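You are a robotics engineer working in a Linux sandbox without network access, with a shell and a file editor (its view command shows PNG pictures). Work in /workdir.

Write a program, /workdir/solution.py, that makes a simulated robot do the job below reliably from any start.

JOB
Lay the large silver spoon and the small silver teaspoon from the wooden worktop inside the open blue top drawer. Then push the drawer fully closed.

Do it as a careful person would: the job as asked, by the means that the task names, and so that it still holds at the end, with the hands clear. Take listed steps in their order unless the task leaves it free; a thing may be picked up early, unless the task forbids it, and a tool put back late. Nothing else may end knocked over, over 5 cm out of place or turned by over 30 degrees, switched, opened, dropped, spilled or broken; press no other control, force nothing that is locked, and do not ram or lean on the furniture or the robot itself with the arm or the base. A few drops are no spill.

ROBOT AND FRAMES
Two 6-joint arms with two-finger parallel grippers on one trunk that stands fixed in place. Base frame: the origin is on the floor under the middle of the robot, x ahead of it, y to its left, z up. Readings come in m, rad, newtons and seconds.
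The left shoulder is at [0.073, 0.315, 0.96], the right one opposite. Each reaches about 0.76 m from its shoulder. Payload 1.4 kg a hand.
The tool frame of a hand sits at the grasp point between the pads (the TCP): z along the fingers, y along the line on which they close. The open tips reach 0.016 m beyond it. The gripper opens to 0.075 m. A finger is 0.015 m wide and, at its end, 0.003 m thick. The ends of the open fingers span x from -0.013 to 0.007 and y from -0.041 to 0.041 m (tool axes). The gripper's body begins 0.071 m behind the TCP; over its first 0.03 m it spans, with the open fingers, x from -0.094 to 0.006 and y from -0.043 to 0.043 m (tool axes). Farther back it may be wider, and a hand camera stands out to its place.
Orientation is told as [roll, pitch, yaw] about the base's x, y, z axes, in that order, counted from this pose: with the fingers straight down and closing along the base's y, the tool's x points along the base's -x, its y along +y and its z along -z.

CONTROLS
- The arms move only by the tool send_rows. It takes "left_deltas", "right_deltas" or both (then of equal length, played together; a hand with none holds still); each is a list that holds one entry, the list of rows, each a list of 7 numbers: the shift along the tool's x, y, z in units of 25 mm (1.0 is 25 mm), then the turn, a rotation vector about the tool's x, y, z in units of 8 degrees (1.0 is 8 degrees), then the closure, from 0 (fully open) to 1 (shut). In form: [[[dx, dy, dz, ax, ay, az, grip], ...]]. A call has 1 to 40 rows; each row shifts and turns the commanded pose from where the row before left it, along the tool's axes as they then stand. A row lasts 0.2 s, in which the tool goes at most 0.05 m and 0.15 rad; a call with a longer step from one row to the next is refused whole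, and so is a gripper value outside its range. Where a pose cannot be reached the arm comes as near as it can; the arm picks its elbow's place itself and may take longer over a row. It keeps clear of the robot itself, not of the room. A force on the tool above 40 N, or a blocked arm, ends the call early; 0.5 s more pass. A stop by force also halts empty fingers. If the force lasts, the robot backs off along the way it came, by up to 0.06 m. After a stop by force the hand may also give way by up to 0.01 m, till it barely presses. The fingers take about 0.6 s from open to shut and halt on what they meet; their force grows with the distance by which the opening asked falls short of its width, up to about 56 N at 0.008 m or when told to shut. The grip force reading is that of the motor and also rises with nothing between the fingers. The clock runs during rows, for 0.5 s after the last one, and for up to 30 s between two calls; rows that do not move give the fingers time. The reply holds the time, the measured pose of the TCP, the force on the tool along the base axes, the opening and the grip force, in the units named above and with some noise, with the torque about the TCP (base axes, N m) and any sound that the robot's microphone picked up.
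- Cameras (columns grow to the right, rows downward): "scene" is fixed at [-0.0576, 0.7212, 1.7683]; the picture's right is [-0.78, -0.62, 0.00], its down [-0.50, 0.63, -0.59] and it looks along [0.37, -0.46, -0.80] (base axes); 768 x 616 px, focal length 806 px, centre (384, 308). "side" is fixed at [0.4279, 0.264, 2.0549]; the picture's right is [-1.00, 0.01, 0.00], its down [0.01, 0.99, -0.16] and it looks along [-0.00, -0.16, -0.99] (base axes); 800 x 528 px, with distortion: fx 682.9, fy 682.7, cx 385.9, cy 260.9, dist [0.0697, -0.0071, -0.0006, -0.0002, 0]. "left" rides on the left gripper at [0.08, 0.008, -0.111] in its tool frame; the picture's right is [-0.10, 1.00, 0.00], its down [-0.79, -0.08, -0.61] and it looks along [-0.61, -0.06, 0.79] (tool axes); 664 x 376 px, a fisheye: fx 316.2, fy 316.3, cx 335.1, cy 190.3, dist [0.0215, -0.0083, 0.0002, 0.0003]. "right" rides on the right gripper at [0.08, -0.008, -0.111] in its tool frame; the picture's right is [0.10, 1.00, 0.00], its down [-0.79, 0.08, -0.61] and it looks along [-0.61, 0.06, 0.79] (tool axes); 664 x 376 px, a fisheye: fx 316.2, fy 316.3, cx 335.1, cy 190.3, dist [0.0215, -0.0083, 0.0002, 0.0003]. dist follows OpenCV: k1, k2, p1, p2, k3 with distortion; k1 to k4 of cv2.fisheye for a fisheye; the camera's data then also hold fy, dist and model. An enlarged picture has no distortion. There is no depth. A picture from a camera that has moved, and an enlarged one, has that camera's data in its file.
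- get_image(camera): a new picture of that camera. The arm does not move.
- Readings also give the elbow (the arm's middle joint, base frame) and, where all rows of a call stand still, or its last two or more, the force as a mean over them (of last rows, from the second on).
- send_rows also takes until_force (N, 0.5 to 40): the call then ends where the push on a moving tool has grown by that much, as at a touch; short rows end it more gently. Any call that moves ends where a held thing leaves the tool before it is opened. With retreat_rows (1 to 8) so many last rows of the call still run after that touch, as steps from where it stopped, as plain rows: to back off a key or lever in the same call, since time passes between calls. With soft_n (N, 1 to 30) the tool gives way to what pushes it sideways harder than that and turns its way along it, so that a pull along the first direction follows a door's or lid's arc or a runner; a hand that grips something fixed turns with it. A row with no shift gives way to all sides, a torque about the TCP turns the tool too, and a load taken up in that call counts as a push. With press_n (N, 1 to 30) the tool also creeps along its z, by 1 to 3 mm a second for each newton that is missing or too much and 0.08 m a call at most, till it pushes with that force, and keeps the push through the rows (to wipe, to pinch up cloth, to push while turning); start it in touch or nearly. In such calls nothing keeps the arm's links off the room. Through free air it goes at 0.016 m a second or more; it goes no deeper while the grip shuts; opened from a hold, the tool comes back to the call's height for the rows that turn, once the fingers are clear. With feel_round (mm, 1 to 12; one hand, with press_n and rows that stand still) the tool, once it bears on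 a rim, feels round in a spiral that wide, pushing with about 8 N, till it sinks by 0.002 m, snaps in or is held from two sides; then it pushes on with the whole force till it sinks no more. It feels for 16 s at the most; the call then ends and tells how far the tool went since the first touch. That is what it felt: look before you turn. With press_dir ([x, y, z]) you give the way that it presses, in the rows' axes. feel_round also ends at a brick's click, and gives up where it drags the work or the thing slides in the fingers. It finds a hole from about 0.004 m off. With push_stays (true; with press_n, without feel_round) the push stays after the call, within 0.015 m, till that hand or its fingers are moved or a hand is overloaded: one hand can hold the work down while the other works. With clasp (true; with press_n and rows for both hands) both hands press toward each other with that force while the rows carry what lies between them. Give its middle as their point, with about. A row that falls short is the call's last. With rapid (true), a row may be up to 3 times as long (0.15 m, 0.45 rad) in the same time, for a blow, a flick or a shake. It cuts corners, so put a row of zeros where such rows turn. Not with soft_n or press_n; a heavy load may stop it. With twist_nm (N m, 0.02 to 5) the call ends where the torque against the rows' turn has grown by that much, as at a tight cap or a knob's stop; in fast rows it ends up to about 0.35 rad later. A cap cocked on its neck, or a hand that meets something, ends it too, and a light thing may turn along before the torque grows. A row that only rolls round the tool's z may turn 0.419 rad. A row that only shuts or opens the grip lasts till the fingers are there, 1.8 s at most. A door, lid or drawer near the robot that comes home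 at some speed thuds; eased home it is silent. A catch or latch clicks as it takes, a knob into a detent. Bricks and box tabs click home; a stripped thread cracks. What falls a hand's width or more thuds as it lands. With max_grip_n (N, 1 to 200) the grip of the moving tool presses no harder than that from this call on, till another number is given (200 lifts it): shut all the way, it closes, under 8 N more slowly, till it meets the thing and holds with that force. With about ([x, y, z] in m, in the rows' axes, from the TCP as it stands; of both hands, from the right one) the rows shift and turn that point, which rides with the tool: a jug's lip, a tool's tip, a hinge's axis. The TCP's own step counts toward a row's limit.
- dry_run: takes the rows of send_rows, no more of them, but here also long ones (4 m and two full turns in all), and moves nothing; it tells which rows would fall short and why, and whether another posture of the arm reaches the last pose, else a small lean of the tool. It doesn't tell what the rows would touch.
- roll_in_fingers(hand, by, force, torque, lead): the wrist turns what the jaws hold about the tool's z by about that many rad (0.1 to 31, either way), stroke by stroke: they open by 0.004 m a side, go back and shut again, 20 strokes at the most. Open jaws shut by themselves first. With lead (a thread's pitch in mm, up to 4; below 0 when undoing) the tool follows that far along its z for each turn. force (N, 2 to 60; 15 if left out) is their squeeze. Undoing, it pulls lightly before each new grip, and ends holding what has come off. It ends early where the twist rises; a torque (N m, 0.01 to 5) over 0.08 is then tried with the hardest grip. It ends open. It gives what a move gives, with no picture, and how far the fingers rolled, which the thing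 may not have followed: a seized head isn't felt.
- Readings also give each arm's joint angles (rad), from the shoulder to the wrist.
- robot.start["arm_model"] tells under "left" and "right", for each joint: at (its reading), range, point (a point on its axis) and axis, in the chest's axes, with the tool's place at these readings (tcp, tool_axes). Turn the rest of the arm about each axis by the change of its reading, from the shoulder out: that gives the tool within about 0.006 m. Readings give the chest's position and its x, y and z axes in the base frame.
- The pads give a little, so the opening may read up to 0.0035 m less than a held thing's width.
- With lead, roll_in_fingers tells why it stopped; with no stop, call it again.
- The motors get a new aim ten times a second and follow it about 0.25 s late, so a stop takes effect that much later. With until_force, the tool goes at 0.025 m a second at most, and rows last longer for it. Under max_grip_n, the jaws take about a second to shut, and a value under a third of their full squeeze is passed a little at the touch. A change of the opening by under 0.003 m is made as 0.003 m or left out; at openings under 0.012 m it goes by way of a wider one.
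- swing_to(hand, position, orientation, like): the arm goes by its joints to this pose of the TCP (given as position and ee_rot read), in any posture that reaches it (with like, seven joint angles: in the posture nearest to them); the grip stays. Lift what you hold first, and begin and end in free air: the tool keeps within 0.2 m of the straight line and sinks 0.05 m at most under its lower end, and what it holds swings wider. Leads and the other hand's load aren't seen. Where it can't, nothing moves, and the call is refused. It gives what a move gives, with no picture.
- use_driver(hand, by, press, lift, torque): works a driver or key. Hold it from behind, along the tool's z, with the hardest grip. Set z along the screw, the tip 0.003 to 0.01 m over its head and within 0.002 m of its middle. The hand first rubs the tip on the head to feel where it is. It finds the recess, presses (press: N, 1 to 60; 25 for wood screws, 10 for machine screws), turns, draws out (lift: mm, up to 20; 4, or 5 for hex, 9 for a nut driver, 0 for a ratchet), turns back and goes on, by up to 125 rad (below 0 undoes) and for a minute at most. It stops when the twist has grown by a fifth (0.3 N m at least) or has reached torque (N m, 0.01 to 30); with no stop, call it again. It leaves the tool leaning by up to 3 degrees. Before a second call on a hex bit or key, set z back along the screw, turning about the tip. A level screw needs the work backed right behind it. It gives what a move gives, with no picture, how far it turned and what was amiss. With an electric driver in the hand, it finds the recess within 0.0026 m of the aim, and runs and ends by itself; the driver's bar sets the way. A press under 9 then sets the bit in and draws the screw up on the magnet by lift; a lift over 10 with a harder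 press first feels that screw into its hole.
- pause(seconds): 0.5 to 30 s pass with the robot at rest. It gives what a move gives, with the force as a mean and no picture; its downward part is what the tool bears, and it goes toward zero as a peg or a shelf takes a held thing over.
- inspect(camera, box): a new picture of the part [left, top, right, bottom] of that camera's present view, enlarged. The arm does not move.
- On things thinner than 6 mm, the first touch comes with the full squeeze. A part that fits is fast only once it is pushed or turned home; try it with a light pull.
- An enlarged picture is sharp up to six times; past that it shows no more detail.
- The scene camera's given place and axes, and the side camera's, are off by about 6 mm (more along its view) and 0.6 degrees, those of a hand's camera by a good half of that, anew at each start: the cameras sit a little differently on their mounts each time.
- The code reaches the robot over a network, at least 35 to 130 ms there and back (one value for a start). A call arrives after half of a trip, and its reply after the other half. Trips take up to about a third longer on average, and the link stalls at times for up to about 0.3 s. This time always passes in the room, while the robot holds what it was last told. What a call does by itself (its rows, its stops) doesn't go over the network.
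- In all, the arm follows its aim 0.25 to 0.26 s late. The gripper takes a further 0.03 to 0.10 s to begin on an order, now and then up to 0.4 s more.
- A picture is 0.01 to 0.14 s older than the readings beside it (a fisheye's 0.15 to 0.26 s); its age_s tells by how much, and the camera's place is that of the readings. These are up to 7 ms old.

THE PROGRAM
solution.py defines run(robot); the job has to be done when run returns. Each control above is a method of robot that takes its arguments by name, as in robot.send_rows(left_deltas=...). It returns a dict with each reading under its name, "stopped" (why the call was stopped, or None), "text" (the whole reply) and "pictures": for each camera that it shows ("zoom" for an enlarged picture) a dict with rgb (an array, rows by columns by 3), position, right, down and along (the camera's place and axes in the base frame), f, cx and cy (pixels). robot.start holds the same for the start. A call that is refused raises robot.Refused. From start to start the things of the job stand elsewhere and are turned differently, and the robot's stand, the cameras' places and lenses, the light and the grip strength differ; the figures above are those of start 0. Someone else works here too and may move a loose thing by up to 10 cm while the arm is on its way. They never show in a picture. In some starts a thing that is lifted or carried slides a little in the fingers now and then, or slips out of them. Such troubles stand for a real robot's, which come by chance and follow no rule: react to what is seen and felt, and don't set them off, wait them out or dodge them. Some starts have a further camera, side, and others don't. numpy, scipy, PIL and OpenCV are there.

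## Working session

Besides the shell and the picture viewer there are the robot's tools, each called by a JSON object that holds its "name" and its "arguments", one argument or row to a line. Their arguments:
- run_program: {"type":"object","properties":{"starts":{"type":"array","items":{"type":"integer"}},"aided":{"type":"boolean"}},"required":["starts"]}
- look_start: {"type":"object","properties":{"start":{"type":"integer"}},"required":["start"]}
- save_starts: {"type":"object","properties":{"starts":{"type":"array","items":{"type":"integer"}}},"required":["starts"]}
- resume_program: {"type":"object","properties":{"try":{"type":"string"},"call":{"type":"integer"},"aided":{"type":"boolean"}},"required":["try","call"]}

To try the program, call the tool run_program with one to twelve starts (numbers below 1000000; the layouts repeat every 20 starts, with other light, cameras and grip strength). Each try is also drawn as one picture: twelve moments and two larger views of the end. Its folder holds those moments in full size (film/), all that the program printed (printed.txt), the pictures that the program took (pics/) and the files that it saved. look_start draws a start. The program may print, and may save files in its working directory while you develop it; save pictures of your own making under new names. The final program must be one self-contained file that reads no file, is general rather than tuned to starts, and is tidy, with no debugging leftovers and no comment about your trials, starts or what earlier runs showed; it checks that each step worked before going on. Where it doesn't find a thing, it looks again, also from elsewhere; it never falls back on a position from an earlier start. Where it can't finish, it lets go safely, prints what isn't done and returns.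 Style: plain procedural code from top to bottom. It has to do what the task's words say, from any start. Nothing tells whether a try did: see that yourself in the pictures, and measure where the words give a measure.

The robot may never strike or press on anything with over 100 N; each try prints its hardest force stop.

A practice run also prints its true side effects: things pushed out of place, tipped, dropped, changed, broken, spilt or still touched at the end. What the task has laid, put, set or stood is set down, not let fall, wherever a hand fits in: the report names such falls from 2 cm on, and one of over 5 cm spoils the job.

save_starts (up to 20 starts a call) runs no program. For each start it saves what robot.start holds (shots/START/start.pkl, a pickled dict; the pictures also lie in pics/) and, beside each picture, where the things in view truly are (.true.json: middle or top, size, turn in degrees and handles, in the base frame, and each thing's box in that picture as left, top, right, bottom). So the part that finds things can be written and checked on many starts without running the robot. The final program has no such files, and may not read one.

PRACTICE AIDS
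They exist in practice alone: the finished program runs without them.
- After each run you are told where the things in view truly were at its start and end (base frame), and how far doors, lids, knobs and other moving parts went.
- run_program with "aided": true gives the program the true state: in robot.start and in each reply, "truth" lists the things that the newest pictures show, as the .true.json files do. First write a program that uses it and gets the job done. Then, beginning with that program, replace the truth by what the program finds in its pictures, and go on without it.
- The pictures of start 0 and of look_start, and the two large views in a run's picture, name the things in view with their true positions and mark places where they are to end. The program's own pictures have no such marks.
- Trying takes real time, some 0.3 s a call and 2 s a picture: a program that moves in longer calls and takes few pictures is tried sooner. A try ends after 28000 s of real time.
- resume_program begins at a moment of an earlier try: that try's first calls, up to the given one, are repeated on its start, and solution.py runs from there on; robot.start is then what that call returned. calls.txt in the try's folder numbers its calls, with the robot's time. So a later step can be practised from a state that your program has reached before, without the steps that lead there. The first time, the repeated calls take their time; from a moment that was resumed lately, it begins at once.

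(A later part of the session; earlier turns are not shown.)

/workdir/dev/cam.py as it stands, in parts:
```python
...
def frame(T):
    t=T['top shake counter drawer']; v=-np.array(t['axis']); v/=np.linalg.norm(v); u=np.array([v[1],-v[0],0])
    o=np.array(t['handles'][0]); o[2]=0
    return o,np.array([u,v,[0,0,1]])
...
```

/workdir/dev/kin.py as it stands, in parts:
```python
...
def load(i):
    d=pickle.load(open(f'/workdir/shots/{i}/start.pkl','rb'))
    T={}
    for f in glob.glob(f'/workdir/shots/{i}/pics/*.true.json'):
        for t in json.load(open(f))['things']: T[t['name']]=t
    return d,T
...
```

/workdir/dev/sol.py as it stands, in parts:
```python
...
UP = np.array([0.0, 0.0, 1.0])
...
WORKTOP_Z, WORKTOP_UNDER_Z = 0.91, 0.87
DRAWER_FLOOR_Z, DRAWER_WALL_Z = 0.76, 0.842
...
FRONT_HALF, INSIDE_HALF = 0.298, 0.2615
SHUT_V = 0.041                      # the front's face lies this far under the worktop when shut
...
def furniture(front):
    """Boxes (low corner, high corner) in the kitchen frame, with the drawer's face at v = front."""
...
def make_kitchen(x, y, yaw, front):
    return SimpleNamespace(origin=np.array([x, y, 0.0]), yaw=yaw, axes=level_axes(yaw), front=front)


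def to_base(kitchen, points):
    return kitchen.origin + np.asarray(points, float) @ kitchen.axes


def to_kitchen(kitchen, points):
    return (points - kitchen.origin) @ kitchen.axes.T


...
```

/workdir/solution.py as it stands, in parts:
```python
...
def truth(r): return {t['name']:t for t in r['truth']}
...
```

```bash
cd /workdir/dev; cat > parts/30_arm.py <<'EOF'

# ---------------------------------------------------------------- the arm's geometry

ARM_BASE = np.array([0.06, 0.30, 0.96])
SHOULDER_OUT, UPPER_ARM, FOREARM, FOREARM_KINK, WRIST_LINK = 0.02, 0.264, 0.2523, 0.2402, 0.074
WRIST_TO_TCP = np.array([0.044, 0.0, 0.1662])
JOINT_LOW = np.array([-2.583, -1.536, 0.035, -1.536, 0.035, -2.059])
JOINT_HIGH = np.array([3.019, 2.059, 3.054, 1.536, 3.107, 2.059])
TOOL_DOWN = np.diag([-1.0, 1.0, -1.0])
FINGER_TIP = np.array([0.0, 0.0, 0.016])
FULL_OPENING = 0.075
TRUNK_BOX = np.array([[[-0.08, -0.45, 0.82], [0.17, 0.45, 0.87]]])


def tool_rotation(heading, lean, roll=0.0):
    """Tool axes (columns) with the fingers leaning from straight down towards the heading."""
    angles = np.stack(np.broadcast_arrays(heading, roll, -np.asarray(lean)), -1)
    turn = Rotation.from_euler("ZXY", angles.reshape(-1, 3)).as_matrix()
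    return turn.reshape(angles.shape[:-1] + (3, 3)) @ TOOL_DOWN


def level(heading):
    return np.stack([np.cos(heading), np.sin(heading), np.zeros_like(heading)], -1)


def joints_for(position, rotation):
    """Joint angles for tool poses, and whether each lies well within the arm's range."""
    x, y, z = np.moveaxis(rotation, -1, 0)
    wrist = position - rotation @ WRIST_TO_TCP - ARM_BASE
    azimuth = np.arctan2(wrist[..., 1], wrist[..., 0])
    out, side = level(azimuth), level(azimuth + np.pi / 2)
    pitch = np.arctan2((z * out).sum(-1), z[..., 2]) % (2 * np.pi)
    radius = np.hypot(wrist[..., 0], wrist[..., 1]) - SHOULDER_OUT - WRIST_LINK * np.sin(pitch)
    height = wrist[..., 2] - WRIST_LINK * np.cos(pitch)
    span = np.hypot(radius, height)
    bend = np.arccos(np.clip((span ** 2 - UPPER_ARM ** 2 - FOREARM ** 2) / (2 * UPPER_ARM * FOREARM), -1, 1))
    shoulder = np.arctan2(radius, height) - np.arctan2(FOREARM * np.sin(bend), UPPER_ARM + FOREARM * np.cos(bend))
    elbow = bend + FOREARM_KINK
    hinge = np.sin(pitch)[..., None] * UP - np.cos(pitch)[..., None] * out
    joints = np.stack([-azimuth, shoulder, elbow, pitch - shoulder - elbow,
                       np.pi / 2 + np.arcsin(np.clip((z * side).sum(-1), -1, 1)),
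                       np.arctan2(-(y * hinge).sum(-1), -(x * hinge).sum(-1))], -1)
    in_range = np.all((joints > JOINT_LOW + 0.06) & (joints < JOINT_HIGH - 0.06), -1)
    return joints, in_range & (span < UPPER_ARM + FOREARM - 0.006) & (np.abs(joints[..., 4] - np.pi / 2) < 1.2)


def arm_pose(joints):
    """Tool position and axes, elbow, wrist and wrist motor for joint angles."""
    turn, shoulder, elbow, pitch, sway, roll = np.moveaxis(joints, -1, 0)
    out, side = level(-turn), level(np.pi / 2 - turn)

    def link(angle):
        return np.sin(angle)[..., None] * out + np.cos(angle)[..., None] * UP

    elbow_at = ARM_BASE + SHOULDER_OUT * out + UPPER_ARM * link(shoulder)
    wrist_at = elbow_at + FOREARM * link(shoulder + elbow - FOREARM_KINK)
    hand, hinge = link(shoulder + elbow + pitch), link(shoulder + elbow + pitch - np.pi / 2)
    sway, roll = sway[..., None], roll[..., None]
    z, y = np.sin(sway) * hand - np.cos(sway) * side, np.sin(sway) * side + np.cos(sway) * hand
    rotation = np.stack([-np.cos(roll) * hinge - np.sin(roll) * y, np.cos(roll) * y - np.sin(roll) * hinge, z], -1)
    centre = wrist_at + WRIST_LINK * hand
    return centre + rotation @ WRIST_TO_TCP, rotation, elbow_at, wrist_at, centre + 0.06 * hinge


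def arm_balls(joints, opening):
    """Centres and radii of balls that cover the arm, all but the last 3 cm of the fingers."""
    position, rotation, elbow, wrist, motor = arm_pose(joints)
    finger = [(-0.035, 0.004, -0.028, 0.012), (-0.008, 0.004, -0.04, 0.012), (-0.055, 0.008, -0.048, 0.014),
              (-0.076, 0.010, -0.066, 0.014), (-0.03, 0.012, -0.062, 0.014)]
    hand = [(x, side * (opening / 2 + y), z, radius) for x, y, z, radius in finger for side in (-1, 1)]
    hand += [(x, y, -0.086, 0.016) for x in (-0.08, -0.044, -0.008) for y in (-0.034, 0.034)]
    hand += [(-0.044, 0, -0.12, 0.033), (-0.044, 0, -0.166, 0.035),
             (0.04, 0.005, -0.121, 0.008), (0.088, 0.009, -0.121, 0.015)]
    hand = np.array(hand)
    links = [motor] + [wrist + share * (elbow - wrist) for share in (0, 0.25, 0.5, 0.75, 1)]
    centres = np.concatenate([position[..., None, :] + hand[:, :3] @ np.swapaxes(rotation, -1, -2),
                              np.stack(links, -2)], -2)
    return centres, np.concatenate([hand[:, 3], np.full(len(links), 0.042)])


def box_distance(points, boxes):
    """Distance from each point to the nearest box; negative inside."""
    nearest = np.inf
    for low, high in boxes:
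        beyond = np.maximum(low - points, points - high)
        distance = np.linalg.norm(np.maximum(beyond, 0), axis=-1) + np.minimum(beyond.max(-1), 0)
        nearest = np.minimum(nearest, distance)
    return nearest


def clearance(kitchen, joints, opening, front=None):
    """Least distance between the arm and the furniture, the wall or the robot's trunk."""
    centres, radii = arm_balls(joints, opening)
    room = [[[-2.0, SHUT_V, 0.0], [0.35, 0.62, WORKTOP_UNDER_Z]], [[0.35, -2.0, 0.0], [1.0, 1.0, 3.0]]]
    boxes = np.vstack([furniture(kitchen.front if front is None else front), room])
    distance = np.minimum(box_distance(to_kitchen(kitchen, centres), boxes), box_distance(centres, TRUNK_BOX))
    return (distance - radii).min(-1)


def segment_distance(points, start, end):
    run = end - start
    share = np.clip(((points - start) * run).sum(-1) / (run * run).sum(-1), 0, 1)
    return np.linalg.norm(points - start - share[..., None] * run, axis=-1)


# ---------------------------------------------------------------- moving

def tool_pose(reading):
    rotation = Rotation.from_euler("xyz", reading["left_ee_rot"]).as_matrix() @ TOOL_DOWN
    return np.array(reading["left_position"]), rotation


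def make_arm(robot):
    """The left arm: its newest reading and the pose and closure that it was last told."""
    position, rotation = tool_pose(robot.start)
    return SimpleNamespace(robot=robot, reading=robot.start, position=position, rotation=rotation, grip=0.0)


def send(arm, rows):
    """Play rows. If the robot ends them early, go on from where it stands and return False."""
    for first in range(0, len(rows), 40):
        arm.reading = arm.robot.send_rows(left_deltas=[rows[first:first + 40]])
        if arm.reading["stopped"]:
            arm.position, arm.rotation = tool_pose(arm.reading)
            return False
    return True


def follow(arm, poses, speed=0.15, rest=0):
    """Go through tool poses in straight lines, then stand for some rows."""
    rows = []
    for position, rotation in poses:
        shift, turn = position - arm.position, Rotation.from_matrix(arm.rotation.T @ rotation).as_rotvec()
        count = max(1, int(np.ceil(max(np.linalg.norm(shift) / (0.2 * speed), np.linalg.norm(turn) / 0.12))))
        for index in range(count):
            axes = arm.rotation @ Rotation.from_rotvec(turn * index / count).as_matrix()
            rows.append([*(shift @ axes / count / 0.025).tolist(), *(np.degrees(turn) / count / 8).tolist(), arm.grip])
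        arm.position, arm.rotation = np.array(position), rotation
    return send(arm, rows + [[0.0] * 6 + [arm.grip]] * rest)


def shift(arm, offset, speed=0.1, rest=0):
    return follow(arm, [(arm.position + offset, arm.rotation)], speed, rest)


def set_opening(arm, opening):
    arm.grip = float(np.clip(1 - opening / FULL_OPENING, 0, 1))
    return follow(arm, [], rest=3)


def joint_line(start, end):
    count = max(2, int(np.ceil(np.abs(end - start).max() / 0.07)) + 1)
    return np.linspace(start, end, count)[1:]


def folded(azimuth):
    """Joint angles with the hand drawn in high above the trunk."""
    return np.array([-azimuth, -0.35, 1.75, 1.25, np.pi / 2, 0.0])


def travel(arm, kitchen, goal):
    """Go to joint angles through free air, folding the arm on the way if need be."""
    start = joints_for(arm.position, arm.rotation)[0]
    routes = [[start, goal], [start, folded(-start[0]), goal], [start, folded(-goal[0]), goal],
              [start, folded(-start[0]), folded(-goal[0]), goal]]
    paths = [np.vstack([joint_line(a, b) for a, b in zip(route, route[1:])]) for route in routes]

    def room(path):
        position, rotation = arm_pose(path)[:2]
        tips = box_distance(to_kitchen(kitchen, position + rotation @ FINGER_TIP), furniture(kitchen.front))
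        return round(min(clearance(kitchen, path, FULL_OPENING).min(), tips.min() - 0.01, 0.04), 2)

    return follow(arm, zip(*arm_pose(max(paths, key=room))[:2]), speed=0.22, rest=1)


def lower_to_touch(arm, deepest):
    """Lower the tool until it stays behind its command; False if nothing bears it down to z = deepest."""
    while True:
        before = tool_pose(arm.reading)[0][2]
        if not shift(arm, -0.01 * UP, speed=0.025):
            return False
        height = tool_pose(arm.reading)[0][2]
        if height - arm.position[2] > 0.008 and before - height < 0.004:
            return True
        if height < deepest:
            return False

EOF
cat > parts/50_plan.py <<'EOF'

# ---------------------------------------------------------------- planning

GRIP_POINT = np.array([0.0, 0.0, 0.008])      # where a handle lies between the pads, in tool axes
GRASP_OPENING = 0.03
LOOKS = ((0.12, 0.11), (0.06, 0.075), (0.0, 0.045))     # (back, up) from the grasp, in order


def combinations(*values):
    return [grid.ravel() for grid in np.meshgrid(*values, indexing="ij")]


def resting_position(point, rotation, floor):
    """The TCP's position with the grip point over a point and the fingertips on a level floor."""
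    position = point - rotation @ GRIP_POINT
    position[..., 2] = floor - np.minimum(rotation @ [0.007, 0, 0.016], rotation @ [-0.013, 0, 0.016])[..., 2]
    return position


def spoon_ends(spoon):
    half = level(spoon.yaw) * spoon.length / 2
    return spoon.centre - half, spoon.centre + half


def plan_grasp(kitchen, spoon, others):
    """The best way to take a spoon by its handle, or None if the arm has none."""
    along, flip, skew, lean = combinations(np.arange(-0.36, 0.03, 0.048), [0, np.pi],
                                           np.radians(np.arange(-36, 37, 6)), np.radians(np.arange(10, 53, 2)))
    heading = spoon.yaw + flip + skew
    rotation = tool_rotation(heading, lean)
    position = resting_position(spoon.centre + np.outer(along * spoon.length, level(spoon.yaw)), rotation, spoon.floor)
    joints, possible = joints_for(position, rotation)
    for back, up in LOOKS:
        possible &= joints_for(position - back * level(heading) + up * UP, rotation)[1]
    cost = (((along + 0.1) / 0.15) ** 2 + (np.degrees(skew) / 12) ** 2 + ((np.degrees(lean) - 26) / 13) ** 2
            + ((joints[:, 4] - np.pi / 2) / 0.6) ** 2)
    possible &= clearance(kitchen, joints, GRASP_OPENING) > 0.006
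    if not possible.any():
        return None
    best = np.argmin(np.where(possible, cost, np.inf))
    return SimpleNamespace(along=along[best], flip=flip[best], skew=skew[best], lean=lean[best], cost=cost[best])


def plan_place(kitchen, spoon, grasp, laid):
    """Where on the drawer's floor to lay a held spoon: the tool's position and heading, and the spoon there."""
    u, v, turn = combinations(np.arange(-0.2, 0.11, 0.02), np.arange(kitchen.front + 0.08, -0.05, 0.01),
                              np.radians(np.arange(-90, 91, 10)))
    centre = to_base(kitchen, np.stack([u, v, np.full_like(u, DRAWER_FLOOR_Z)], -1))
    heading = kitchen.yaw + turn
    rotation = tool_rotation(heading, grasp.lean)
    position = resting_position(centre + grasp.along * spoon.length * level(heading - grasp.flip), rotation, DRAWER_FLOOR_Z)
    joints, possible = joints_for(position, rotation)
    raised, reached = joints_for(position + 0.06 * UP, rotation)
    half = spoon.length / 2 * np.abs(level(turn))
    room = np.min([INSIDE_HALF - np.abs(u) - half[:, 0] - 0.02, -v - half[:, 1] - 0.01,
                   v - half[:, 1] - kitchen.front - 0.045,
                   clearance(kitchen, joints, GRASP_OPENING), clearance(kitchen, raised, GRASP_OPENING)], 0)
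    for other in laid:
        line = centre[:, None] + np.linspace(-0.5, 0.5, 9)[:, None] * spoon.length * level(heading)[:, None]
        room = np.minimum(room, segment_distance(line, *spoon_ends(other)).min(1) - 0.02)
    merit = np.minimum(room, 0.045) - 0.01 * np.abs(turn) - 0.02 * np.abs(u + 0.06) + 0.03 * v
    best = np.argmax(np.where(possible & reached, merit, -np.inf))
    if not (possible[best] and reached[best]) or room[best] < 0.01:
        return None
    there = SimpleNamespace(**{**vars(spoon), "centre": centre[best], "yaw": heading[best] - grasp.flip, "floor": DRAWER_FLOOR_Z})
    return SimpleNamespace(position=position[best], heading=heading[best], spoon=there, room=room[best])


def leaning_pose(position, heading, lean):
    """The pose at a position with the least extra lean that the arm needs to get there."""
    rotations = tool_rotation(heading, lean + np.radians(np.arange(0, 40, 2)))
    return position, rotations[np.argmax(joints_for(position, rotations)[1])]

EOF
cat parts/*.py > sol.py; cat > t_plan.py <<'EOF'
from kin import load; from cam import frame
from sol import *
import time
def true_kitchen(T):
    o,B=frame(T); O=o+0.314*B[1]
    return make_kitchen(O[0],O[1],np.arctan2(B[0,1],B[0,0]),SHUT_V-T['top shake counter drawer']['now'])
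def true_spoon(t):
    c=np.array(t['centre']); z=WORKTOP_Z if c[2]>0.85 else DRAWER_FLOOR_Z
    return SimpleNamespace(name=t['name'],centre=np.array([c[0],c[1],z]),yaw=np.radians(t['yaw']),length=t['size'][0],floor=z)
if __name__=='__main__':
  q=np.array([0.2,0.5,1.2,0.5,1.9,-0.5]); p,R=arm_pose(q)[:2]; print(joints_for(p,R), arm_pose(folded(0.))[0])
  for i in range(20):
    d,T=load(i); k=true_kitchen(T); laid=[]; out=[]
    for n in ['spoon','teaspoon']:
        s=true_spoon(T[n]); t=time.time(); g=plan_grasp(k,s,[])
        if g is None: out.append(n[:3]+' NONE'); continue
        pl=plan_place(k,s,g,laid)
        if pl: laid.append(pl.spoon)
        out.append('%s s%.2f sk%3.0f le%2.0f c%.1f -> %s'%(n[:3],g.along,np.degrees(g.skew),np.degrees(g.lean),g.cost,pl and '%s h%.0f room %.3f'%(np.round(to_kitchen(k,pl.spoon.centre)[:2],2),np.degrees(pl.heading-k.yaw),pl.room)))
    print(i,' | '.join(out),'%.1f'%(time.time()-t))
EOF
python3 t_plan.py
```

```text
(array([ 0.2,  0.5,  1.2,  0.5,  1.9, -0.5]), np.True_) [0.29535637 0.3        1.07626863]
0 spo s-0.07 sk 18 le32 c3.0 -> [-0.06 -0.1 ] h0 room 0.043 | tea s-0.12 sk  0 le24 c0.3 -> [-0.06 -0.16] h0 room 0.040 0.3
1 spo s-0.02 sk 12 le36 c2.4 -> [-0.06 -0.1 ] h0 room 0.042 | tea s-0.12 sk  0 le24 c0.2 -> [-0.04 -0.16] h0 room 0.040 0.3
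2 spo s-0.12 sk  0 le26 c0.1 -> [-0.06 -0.1 ] h0 room 0.045 | tea s-0.12 sk  0 le28 c0.2 -> [-0.06 -0.16] h0 room 0.039 0.3
3 spo s-0.02 sk  6 le38 c1.5 -> [-0.06 -0.1 ] h0 room 0.041 | tea s-0.17 sk  6 le42 c2.2 -> [-0.02 -0.16] h0 room 0.033 0.4
4 spo s-0.07 sk 24 le36 c5.3 -> [-0.04 -0.1 ] h0 room 0.042 | tea s-0.12 sk  0 le24 c0.3 -> [-0.06 -0.16] h0 room 0.040 0.4
5 spo s-0.12 sk  0 le26 c0.3 -> [-0.06 -0.1 ] h0 room 0.045 | tea s-0.12 sk  0 le28 c0.2 -> [-0.06 -0.16] h0 room 0.039 0.3
6 spo s-0.12 sk  0 le26 c0.1 -> [-0.06 -0.1 ] h0 room 0.045 | tea s-0.12 sk  0 le26 c0.1 -> [-0.04 -0.16] h0 room 0.039 0.4
7 spo s-0.07 sk  6 le42 c2.5 -> [-0.06 -0.09] h0 room 0.033 | tea s-0.12 sk  0 le24 c0.3 -> [-0.06 -0.15] h0 room 0.040 0.4
8 spo s-0.12 sk  0 le24 c0.2 -> [-0.06 -0.1 ] h0 room 0.045 | tea s-0.12 sk  0 le24 c0.3 -> [-0.04 -0.16] h0 room 0.040 0.3
9 spo s-0.22 sk  0 le42 c2.3 -> [-0.02 -0.09] h0 room 0.033 | tea NONE 0.1
10 spo s-0.12 sk 12 le50 c5.6 -> [-0.04 -0.07] h0 room 0.011 | tea s-0.02 sk 18 le34 c3.6 -> [-0.04 -0.14] h0 room 0.043 0.3
11 spo s-0.17 sk  6 le40 c2.0 -> [-0.04 -0.08] h20 room 0.032 | tea s-0.02 sk  6 le44 c2.6 -> [-0.06 -0.16] h0 room 0.027 0.3
12 spo NONE | tea s-0.07 sk  0 le36 c0.8 -> [-0.06 -0.1 ] h0 room 0.042 0.3
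13 spo s-0.17 sk 12 le38 c2.7 -> [-0.02 -0.1 ] h0 room 0.041 | tea s-0.02 sk 12 le50 c5.5 -> None 0.3
14 spo s-0.12 sk  0 le24 c0.3 -> [-0.06 -0.1 ] h0 room 0.045 | tea s-0.12 sk  0 le24 c0.2 -> [-0.04 -0.16] h0 room 0.040 0.3
15 spo s-0.17 sk  6 le38 c1.7 -> [-0.02 -0.1 ] h0 room 0.041 | tea s-0.02 sk  6 le40 c1.9 -> [-0.06 -0.16] h0 room 0.037 0.3
16 spo s-0.07 sk 12 le44 c3.6 -> [-0.06 -0.08] h0 room 0.027 | tea s-0.07 sk-12 le28 c1.5 -> [-0.04 -0.15] h0 room 0.044 0.3
17 spo NONE | tea s-0.12 sk-18 le50 c6.9 -> [-0.06 -0.07] h0 room 0.011 0.3
18 spo s-0.12 sk  0 le24 c0.2 -> [-0.04 -0.1 ] h0 room 0.045 | tea s-0.12 sk  0 le24 c0.3 -> [-0.06 -0.16] h0 room 0.040 0.3
19 spo s-0.02 sk  0 le42 c1.9 -> [-0.06 -0.09] h0 room 0.033 | tea s-0.07 sk  6 le34 c0.9 -> [-0.06 -0.15] h0 room 0.040 0.3
```

```bash
cd /workdir/dev; python3 - <<'EOF'
import re
s=open('parts/30_arm.py').read()
s=s.replace('''def clearance(kitchen, joints, opening, front=None):
    """Least distance between the arm and the furniture, the wall or the robot's trunk."""''','''def clearance(kitchen, joints, opening, front=None):
    """Least distance between the arm and the furniture (but for the drawer's floor), wall or trunk."""''')
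s=s.replace("furniture(kitchen.front if front is None else front), room]","furniture(kitchen.front if front is None else front)[:-1], room]")
open('parts/30_arm.py','w').write(s)
EOF
cat >> parts/50_plan.py <<'EOF'

def plan_push(kitchen):
    """Fingertip points on the drawer's face from before it to shut, with a tool rotation for each.

    The hand starts steep, where the trunk is near, and flattens to pass under the worktop."""
    turn, lean, twist = combinations(np.radians(np.arange(-70, 71, 10)), np.radians(np.arange(20, 91, 10)),
                                     np.radians(np.arange(-90, 91, 22.5)))
    rotation = (tool_rotation(kitchen.yaw + np.pi / 2 + turn, lean)
                @ Rotation.from_rotvec(np.outer(twist, UP)).as_matrix())
    askew = np.arccos(np.clip(rotation[:, :, 2] @ kitchen.axes[1], -1, 1))
    fronts = np.linspace(kitchen.front, SHUT_V, max(2, int((SHUT_V - kitchen.front) / 0.04) + 1))
    plans = []
    for u in (-0.23, -0.19, -0.15, 0.15):
        tips = to_base(kitchen, [[u, v, 0.785] for v in fronts])
        total, stages, links = 0.0, [], []
        for index, (front, tip) in enumerate(zip(fronts, tips)):
            position = tip - rotation @ FINGER_TIP
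            joints, possible = joints_for(position, rotation)
            room = clearance(kitchen, joints, 0.0, front)
            extras = {0: [-0.05 * kitchen.axes[1] + up * UP for up in (0.0, 0.05, 0.11)],
                      len(fronts) - 1: [0.025 * kitchen.axes[1]]}
            for extra in extras.get(index, []):
                extra_joints, reached = joints_for(position + extra, rotation)
                possible &= reached
                if index == 0:
                    room = np.minimum(room, clearance(kitchen, extra_joints, 0.0))
            kept = np.flatnonzero(possible & (room > 0.005))
            if not len(kept):
                break
            wanted = 0.04 if front > -0.03 else 0.025
            cost = ((np.maximum(wanted - room, 0) / 0.008) ** 2 + (askew / 0.7) ** 2 * (3 if front > -0.03 else 1))[kept]
            if stages:
                steps = total + 6 * ((joints[kept, None] - stages[-1][1]) ** 2).sum(-1)
                links.append(steps.argmin(1))
                cost += steps.min(1)
            total = cost
            stages.append((kept, joints[kept]))
        else:
            chosen = [total.argmin()]
            for link in links[::-1]:
                chosen.insert(0, link[chosen[0]])
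            plans.append((total.min(), tips, [rotation[kept[i]] for (kept, _), i in zip(stages, chosen)]))
    return min(plans, key=lambda plan: plan[0])[1:] if plans else None

EOF
cat parts/*.py > sol.py; cat > t_push.py <<'EOF'
from t_plan import *
np.set_printoptions(precision=2,suppress=True,linewidth=200)
for i in [0,2,6,9,11,14]:
    d,T=load(i); k=true_kitchen(T); t=time.time(); tips,Rs=plan_push(k)
    print(i,'u',to_kitchen(k,tips[0]),'%.1fs'%(time.time()-t))
    for tip,R in list(zip(tips,Rs))[::2]+[(tips[-1],Rs[-1])]:
        q=joints_for(tip-R@FINGER_TIP,R)[0]; v=to_kitchen(k,tip)[1]
        print('   v %.2f'%v,'z',k.axes@R[:,2],'x',k.axes@R[:,0],'q',q,'room %.3f'%clearance(k,q,0,v))
EOF
python3 t_push.py; python3 t_plan.py | grep -E "^(10|13|17|16) "
```

```text
0 u [-0.19 -0.28  0.79] 1.3s
   v -0.28 z [ 0.17  0.47 -0.87] x [-0.94  0.34 -0.  ] q [ 0.97  0.48  2.11  0.46  2.09 -0.19] room 0.014
   v -0.20 z [ 0.3   0.81 -0.5 ] x [-0.94  0.34 -0.  ] q [ 0.93  0.62  2.33 -0.15  2.58 -0.4 ] room 0.034
   v -0.12 z [ 0.16  0.93 -0.34] x [-0.98  0.17 -0.  ] q [ 0.71  0.78  2.28 -0.51  2.72 -0.64] room 0.033
   v -0.04 z [ 0.16  0.93 -0.34] x [-0.98  0.17 -0.  ] q [ 0.48  0.84  2.27 -0.87  2.55 -0.99] room 0.033
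   v 0.04 z [ 0.17  0.97 -0.17] x [-0.98  0.17 -0.  ] q [ 0.29  1.08  2.12 -1.35  2.45 -1.36] room 0.036
   v 0.04 z [ 0.17  0.97 -0.17] x [-0.98  0.17 -0.  ] q [ 0.29  1.08  2.12 -1.35  2.45 -1.36] room 0.036
2 u [-0.19 -0.28  0.79] 0.9s
   v -0.28 z [ 0.17  0.47 -0.87] x [-0.94  0.34 -0.  ] q [1.15 0.89 1.37 0.89 2.09 0.01] room 0.014
   v -0.20 z [ 0.3   0.81 -0.5 ] x [-0.94  0.34 -0.  ] q [ 1.13  0.94  1.58  0.6   2.62 -0.02] room 0.034
   v -0.12 z [ 0.32  0.88 -0.34] x [-0.94  0.34 -0.  ] q [ 0.97  0.91  1.86 -0.05  2.76 -0.45] room 0.038
   v -0.04 z [ 0.32  0.88 -0.34] x [-0.94  0.34 -0.  ] q [ 0.77  0.9   2.   -0.53  2.64 -0.84] room 0.038
   v 0.04 z [ 0.17  0.97 -0.17] x [-0.98  0.17 -0.  ] q [ 0.61  1.11  1.82 -0.89  2.75 -1.13] room 0.036
   v 0.04 z [ 0.17  0.97 -0.17] x [-0.98  0.17 -0.  ] q [ 0.61  1.11  1.82 -0.89  2.75 -1.13] room 0.036
6 u [-0.15 -0.28  0.79] 0.7s
   v -0.28 z [ 0.17  0.47 -0.87] x [-0.94  0.34 -0.  ] q [1.16 0.86 1.43 0.87 2.09 0.02] room 0.014
   v -0.20 z [ 0.38  0.66 -0.64] x [-0.87  0.5  -0.  ] q [ 1.1   0.74  1.87  0.29  2.42 -0.31] room 0.026
   v -0.12 z [ 0.47  0.81 -0.34] x [-0.87  0.5  -0.  ] q [ 0.98  0.84  2.15 -0.57  2.67 -0.78] room 0.029
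   v -0.04 z [ 0.47  0.81 -0.34] x [-0.87  0.5  -0.  ] q [ 0.76  0.87  2.22 -0.91  2.5  -1.06] room 0.029
   v 0.04 z [ 0.49  0.85 -0.17] x [-0.83  0.4  -0.38] q [ 0.54  1.01  2.19 -1.38  2.36 -1.  ] room 0.031
   v 0.04 z [ 0.49  0.85 -0.17] x [-0.83  0.4  -0.38] q [ 0.54  1.01  2.19 -1.38  2.36 -1.  ] room 0.031
9 u [-0.19 -0.28  0.79] 1.0s
   v -0.28 z [ 0.38  0.66 -0.64] x [-0.87  0.5  -0.  ] q [ 1.13  0.94  1.47  0.52  2.42 -0.28] room 0.027
   v -0.20 z [ 0.43  0.75 -0.5 ] x [-0.87  0.5  -0.  ] q [ 0.99  0.89  1.75  0.01  2.54 -0.58] room 0.032
   v -0.12 z [ 0.32  0.88 -0.34] x [-0.94  0.34 -0.  ] q [ 0.84  1.    1.7  -0.23  2.69 -0.72] room 0.038
   v -0.04 z [ 0.32  0.88 -0.34] x [-0.94  0.34 -0.  ] q [ 0.66  1.02  1.75 -0.51  2.56 -0.98] room 0.038
   v 0.04 z [ 0.17  0.97 -0.17] x [-0.98  0.17 -0.  ] q [ 0.53  1.24  1.49 -0.76  2.68 -1.21] room 0.036
   v 0.04 z [ 0.17  0.97 -0.17] x [-0.98  0.17 -0.  ] q [ 0.53  1.24  1.49 -0.76  2.68 -1.21] room 0.036
11 u [-0.19 -0.28  0.79] 1.1s
   v -0.28 z [ 0.49  0.59 -0.64] x [-0.87  0.41 -0.29] q [ 1.17  1.02  1.25  0.51  2.39 -0.08] room 0.021
   v -0.20 z [ 0.47  0.81 -0.34] x [-0.87  0.35 -0.36] q [ 1.08  1.08  1.42  0.1   2.73 -0.2 ] room 0.034
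   v -0.12 z [ 0.47  0.81 -0.34] x [-0.87  0.35 -0.36] q [ 0.92  1.02  1.62 -0.3   2.63 -0.48] room 0.034
   v -0.04 z [ 0.34  0.93 -0.17] x [-0.89  0.25 -0.38] q [ 0.78  1.18  1.51 -0.64  2.75 -0.73] room 0.036
   v 0.04 z [ 0.34  0.93 -0.17] x [-0.89  0.25 -0.38] q [ 0.62  1.21  1.48 -0.78  2.6  -0.88] room 0.036
   v 0.04 z [ 0.34  0.93 -0.17] x [-0.89  0.25 -0.38] q [ 0.62  1.21  1.48 -0.78  2.6  -0.88] room 0.036
14 u [ 0.15 -0.28  0.79] 1.1s
   v -0.28 z [ 0.66  0.56 -0.5 ] x [-0.6 -0.  -0.8] q [0.41 1.07 1.22 0.19 2.46 0.39] room 0.009
   v -0.20 z [ 0.47  0.81 -0.34] x [-0.73  0.14 -0.66] q [0.33 1.33 0.8  0.53 2.75 0.27] room 0.018
   v -0.12 z [ 0.43  0.75 -0.5 ] x [-0.9   0.3  -0.33] q [ 0.18  1.24  0.95  0.42  2.52 -0.23] room 0.023
   v -0.04 z [ 0.32  0.88 -0.34] x [-0.94  0.34 -0.  ] q [ 0.07  1.4   0.8   0.29  2.7  -0.69] room 0.029
   v 0.04 z [ 0.32  0.88 -0.34] x [-0.94  0.34 -0.  ] q [-0.07  1.37  0.93  0.01  2.6  -0.92] room 0.029
   v 0.04 z [ 0.32  0.88 -0.34] x [-0.94  0.34 -0.  ] q [-0.07  1.37  0.93  0.01  2.6  -0.92] room 0.029
10 spo s-0.12 sk 12 le50 c5.6 -> [-0.02 -0.1 ] h0 room 0.048 | tea s-0.02 sk 18 le34 c3.6 -> [-0.06 -0.16] h0 room 0.038 0.4
13 spo s-0.17 sk 12 le38 c2.7 -> [-0.02 -0.1 ] h0 room 0.046 | tea s-0.02 sk 12 le50 c5.5 -> [-0.04 -0.16] h0 room 0.037 0.4
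16 spo s-0.07 sk 12 le44 c3.6 -> [-0.06 -0.1 ] h0 room 0.047 | tea s-0.07 sk-12 le28 c1.5 -> [-0.04 -0.16] h0 room 0.039 0.4
17 spo NONE | tea s-0.12 sk-18 le50 c6.9 -> [-0.06 -0.1 ] h0 room 0.048 0.4
```

```bash
cd /workdir/dev; cat > footer_log.py <<'EOF'

# ---- development only: logging proxy
import pickle, sys as _sys
np.set_printoptions(precision=4, suppress=True, linewidth=200)
LOG = []
class Proxy:
    def __init__(self, robot):
        self._r = robot; self.start = robot.start; self.Refused = robot.Refused; self.n = 0; self.last = robot.start; self.truth = {}
        self._t(robot.start)
    def _t(self, r):
        for t in r.get('truth', []) or []: self.truth[t['name']] = t
    def __getattr__(self, name):
        f = getattr(self._r, name)
        def call(**kw):
            r = f(**kw); self.n += 1; self._t(r)
            fr = _sys._getframe(1); who = []
            while fr and len(who) < 6 and fr.f_code.co_name != 'run':
                who.append(fr.f_code.co_name); fr = fr.f_back
            if 'left_position' in r: self.last = r
            LOG.append(dict(n=self.n, call=name, who=who, kw={k: v for k, v in kw.items() if 'deltas' not in k},
                            r={k: v for k, v in r.items() if k not in ('pictures', 'right_deltas')}, last={k: v for k, v in self.last.items() if k.startswith('left') or k == 't'},
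                            cams={c: {k: v for k, v in p.items() if k != 'rgb'} for c, p in r.get('pictures', {}).items()}))
            if 'left_position' in r:
                extra = [l for l in r['text'].split('\n') if not l.startswith(('left', 'right', 'chest', 't:'))]
                print('  #%d %s t%.0f p%s F%s o%.4f g%.0f %s' % (self.n, '<'.join(w for w in who if w not in ('send', 'follow'))[:44], r['t'], r['left_position'], r['left_contact_force'], r['left_opening'], r['left_grasp_force'], ' '.join(extra)[:230]))
            else:
                print('  #%d %s %s' % (self.n, name, kw))
            return r
        return call
def true_kitchen(T):
    t = T['top shake counter drawer']; v = -np.array(t['axis']); v /= np.linalg.norm(v)
    O = np.array(t['handles'][0]) + (t['now'] - 0.006) * v
    return make_kitchen(O[0], O[1], np.arctan2(-v[0], v[1]), SHUT_V - t['now'])
def true_spoon(t):
    c = np.array(t['centre']); z = WORKTOP_Z if c[2] > 0.85 else DRAWER_FLOOR_Z
    return SimpleNamespace(name=t['name'], centre=np.array([c[0], c[1], z]), yaw=np.radians(t['yaw']), length=t['size'][0], floor=z)
def wrap(fn):
    def run(robot):
        try: fn(Proxy(robot))
        finally: pickle.dump(LOG, open('log.pkl', 'wb'))
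    return run
EOF
cat > footer_aided1.py <<'EOF'
def aided(robot):
    arm = make_arm(robot); T = robot.truth; kitchen = true_kitchen(T)
    def tell(n): t = T[n]; print('   TRUE', n, t['centre'], t['yaw'], t['tilt'], t['foot_top_z'])
    shift(arm, UP * max(0.0, 1.0 - arm.position[2]))
    travel(arm, kitchen, folded(kitchen.yaw - 0.1)); robot.get_image(camera='left'); robot.get_image(camera='scene')
    laid = []
    for name in ('spoon', 'teaspoon'):
        for attempt in range(3):
            spoon = true_spoon(T[name]); grasp = plan_grasp(kitchen, spoon, [])
            if grasp is None: break
            print(name, grasp)
            heading = spoon.yaw + grasp.flip + grasp.skew; R = tool_rotation(heading, grasp.lean)
            p = resting_position(spoon.centre + grasp.along * spoon.length * level(spoon.yaw), R, spoon.floor)
            set_opening(arm, 0.075)
            for k, (back, up) in enumerate(LOOKS):
                q = p - back * level(heading) + up * UP
                if k == 0: travel(arm, kitchen, joints_for(q, R)[0])
                else: follow(arm, [(q, R)], 0.1, rest=1)
                robot.get_image(camera='left')
            if np.linalg.norm(true_spoon(T[name]).centre - spoon.centre) > 0.01:
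                tell(name); shift(arm, 0.03 * UP - 0.05 * level(heading)); continue
            set_opening(arm, GRASP_OPENING)
            shift(arm, -0.02 * UP, 0.05)
            ok = lower_to_touch(arm, p[2] - 0.03)
            print('   touch', ok, 'read-planned', tool_pose(arm.reading)[0] - p, 'cmd', arm.position)
            robot.get_image(camera='left'); tell(name)
            set_opening(arm, 0.0); tell(name)
            shift(arm, 0.06 * UP, 0.06, rest=1); robot.get_image(camera='left'); tell(name)
            if T[name]['centre'][2] < 0.93: continue
            place = plan_place(kitchen, spoon, grasp, laid)
            Rp = tool_rotation(place.heading, grasp.lean)
            over = leaning_pose(place.position + 0.19 * UP, place.heading, grasp.lean)
            ok = follow(arm, [over], 0.12); robot.get_image(camera='left'); tell(name)
            ok = ok and follow(arm, [(place.position + 0.06 * UP, Rp), (place.position + 0.03 * UP, Rp)], 0.1); robot.get_image(camera='left'); tell(name)
            ok = ok and lower_to_touch(arm, place.position[2] - 0.03)
            print('   touch', ok, 'read-planned', tool_pose(arm.reading)[0] - place.position); tell(name)
            set_opening(arm, GRASP_OPENING); tell(name)
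            follow(arm, [(place.position + 0.06 * UP, Rp)], 0.08, rest=1); robot.get_image(camera='left'); tell(name)
            follow(arm, [over], 0.15)
            if T[name]['centre'][2] < 0.8: laid.append(place.spoon); break
    set_opening(arm, 0.0)
    tips, Rs = plan_push(kitchen)
    poses = [(t - R @ FINGER_TIP, R) for t, R in zip(tips, Rs)]
    p0, R0 = poses[0]; p0 = p0 - 0.05 * kitchen.axes[1]
    travel(arm, kitchen, joints_for(p0 + 0.11 * UP, R0)[0]); robot.get_image(camera='left')
    follow(arm, [(p0, R0)], 0.1)
    def drawer(): print('   drawer', T['top shake counter drawer']['now'], 'tip v', to_kitchen(kitchen, tool_pose(arm.reading)[0] + tool_pose(arm.reading)[1] @ FINGER_TIP), 'lag', (tool_pose(arm.reading)[0] - arm.position) @ kitchen.axes.T)
    for pose in poses[:-1]:
        follow(arm, [pose], 0.06); drawer()
    follow(arm, [(poses[-1][0] - 0.02 * kitchen.axes[1], poses[-1][1])], 0.03); drawer()
    for k in range(7):
        shift(arm, 0.008 * kitchen.axes[1], 0.02); drawer()
    robot.get_image(camera='left')
    shift(arm, -0.1 * kitchen.axes[1]); robot.get_image(camera='left'); robot.get_image(camera='scene'); drawer()
run = wrap(aided)
EOF
cat parts/*.py footer_log.py footer_aided1.py > ../solution.py
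```

```text
(no output)
```

{"name": "run_program", "arguments": {
  "starts": [0],
  "aided": true
}}

```text
start 0: the program ran to its end; ended at 128 s after 107 calls; force stops 0; side effects: none; picture: runs/006_start0/film.png
truly, at the start (base frame, m): spoon middle [0.582, 0.353, 0.919], turned 121.0 degrees; top shake counter drawer inside top [0.64, 0.168, 0.76], turned -45.0 degrees; teaspoon middle [0.553, 0.277, 0.917], turned 135.0 degrees; top shake counter drawer middle [0.593, 0.121, 0.778], slid to 0.32 (shut 0.0, open 0.475); gym towel middle [0.543, -0.324, 1.132], its own corners [[0.639, -0.222, 1.019], [0.444, -0.405, 1.032], [0.455, -0.423, 1.026], [0.645, -0.238, 1.037]], 12% lying open; shaker cup middle [0.622, 0.622, 0.985], turned 135.0 degrees
truly, at the end (base frame, m): spoon middle [0.778, 0.358, 0.769], turned 114.0 degrees; teaspoon middle [0.805, 0.351, 0.767], turned 104.0 degrees; top shake counter drawer middle [0.819, 0.347, 0.778], slid to -0.0 (shut 0.0, open 0.475); whey tablet middle [0.74, 0.384, 0.922], turned -175.0 degrees; whey tablet middle [0.73, 0.423, 0.922], turned 135.0 degrees; whey tablet dish middle [0.746, 0.407, 0.917], turned 135.0 degrees; gym towel middle [0.543, -0.324, 1.132], its own corners [[0.639, -0.222, 1.019], [0.444, -0.405, 1.032], [0.455, -0.423, 1.026], [0.645, -0.238, 1.037]], 12% lying open; whey tablet middle [0.768, 0.413, 0.922], turned -125.0 degrees; second shake counter drawer middle [0.819, 0.347, 0.634], slid to 0.0 (shut 0.0, open 0.475); shaker cup middle [0.707, 0.566, 0.985], turned 135.0 degrees; shaker cup middle [0.622, 0.622, 0.985], turned 135.0 degrees; soda bottle middle [0.813, 0.148, 1.01], turned 135.0 degrees
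truly, parts that move: top shake counter drawer slides from 0 (shut) to 475 (open) mm: 320 at the start, 0 to 320 on the way, -0 at the end; shake mixer power switch slides from 0 (shut) to 16 (open) mm: 0 at the start, 0 to 0 on the way, 0 at the end; shake mixer cup holder turns from 0 (shut) to 360 (open) degrees: -0 at the start, -0 to -0 on the way, -0 at the end; second shake counter drawer slides from 0 (shut) to 475 (open) mm: 0 at the start, 0 to 0 on the way, 0 at the end; third shake counter drawer slides from 0 (shut) to 475 (open) mm: 0 at the start, 0 to 0 on the way, 0 at the end
lag [ 0.0017 -0.01   -0.0042]
  #90 aided t112 p[0.3501, 0.1487, 0.787] F[-3.1, -2.4, 1.7] o0.0000 g43 
   drawer 0.2564 tip v [-0.1863 -0.209   0.7784] lag [ 0.0034 -0.0095 -0.006 ]
  #91 aided t113 p[0.3792, 0.1766, 0.7861] F[-2.4, -2.8, -0.2] o0.0000 g43 
   drawer 0.2159 tip v [-0.1854 -0.1686  0.7776] lag [ 0.0042 -0.0092 -0.0069]
  #92 aided t114 p[0.4094, 0.2024, 0.7836] F[-4.4, -0.9, 2.4] o0.0000 g42 
   drawer 0.1771 tip v [-0.1842 -0.1271  0.7776] lag [ 0.0052 -0.0078 -0.0069]
  #93 aided t116 p[0.4379, 0.23, 0.7859] F[-0.5, -2.7, 0.4] o0.0000 g44 
   drawer 0.138 tip v [-0.1837 -0.0874  0.78  ] lag [ 0.0059 -0.0081 -0.0046]
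  #94 aided t117 p[0.4659, 0.2584, 0.786] F[-2.9, -3.3, 1.9] o0.0000 g43 
   drawer 0.0985 tip v [-0.1839 -0.0475  0.7802] lag [ 0.0056 -0.0083 -0.0045]
  #95 aided t118 p[0.4951, 0.2858, 0.7842] F[-3.1, -3.8, 3.6] o0.0000 g43 
   drawer 0.0598 tip v [-0.1825 -0.0067  0.7812] lag [ 0.007  -0.0075 -0.0036]
  #96 aided t120 p[0.5085, 0.2996, 0.7845] F[-4.3, -3.9, 1.0] o0.0000 g44 
   drawer 0.0412 tip v [-0.1828  0.0126  0.7815] lag [ 0.0067 -0.0083 -0.0033]
  #97 shift<aided t121 p[0.5138, 0.3052, 0.7847] F[-3.5, -3.5, 2.4] o0.0000 g43 
   drawer 0.0332 tip v [-0.1831  0.0203  0.7817] lag [ 0.0065 -0.0086 -0.0031]
  #98 shift<aided t122 p[0.5196, 0.3112, 0.7844] F[-4.0, -2.7, 2.0] o0.0000 g43 
   drawer 0.0251 tip v [-0.1832  0.0286  0.7814] lag [ 0.0063 -0.0082 -0.0034]
  #99 shift<aided t123 p[0.5258, 0.3207, 0.7856] F[-1.7, -0.8, 2.2] o0.0000 g43 
   drawer 0.0133 tip v [-0.1857  0.0398  0.7826] lag [ 0.004  -0.0051 -0.0022]
  #100 shift<aided t124 p[0.5314, 0.3304, 0.7897] F[-2.6, -1.1, 3.7] o0.0000 g43 heard: click
   drawer 0.0 tip v [-0.1889  0.0507  0.7869] lag [ 0.0011 -0.0023  0.0019]
  #101 shift<aided t125 p[0.5343, 0.3327, 0.7909] F[-4.5, -2.4, 1.2] o0.0000 g43 
   drawer -0.0 tip v [-0.1885  0.0544  0.7882] lag [ 0.0015 -0.0066  0.0031]
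  #102 shift<aided t126 p[0.5348, 0.3333, 0.7902] F[-11.5, -5.7, 5.4] o0.0000 g43 
   drawer -0.0 tip v [-0.1886  0.0552  0.7875] lag [ 0.0015 -0.0139  0.0024]
  #103 shift<aided t127 p[0.5355, 0.3338, 0.7902] F[-16.4, -8.2, 6.4] o0.0000 g43 
   drawer -0.0 tip v [-0.1886  0.0561  0.7876] lag [ 0.0016 -0.021   0.0024]
  #104 get_image {'camera': 'left'}
  #105 shift<aided t128 p[0.4791, 0.2792, 0.7835] F[1.2, 0.0, -3.1] o0.0000 g43 
  #106 get_image {'camera': 'left'}
  #107 get_image {'camera': 'scene'}
   drawer -0.0 tip v [-0.1897 -0.0225  0.7806] lag [ 0.0003  0.0005 -0.0043]
```

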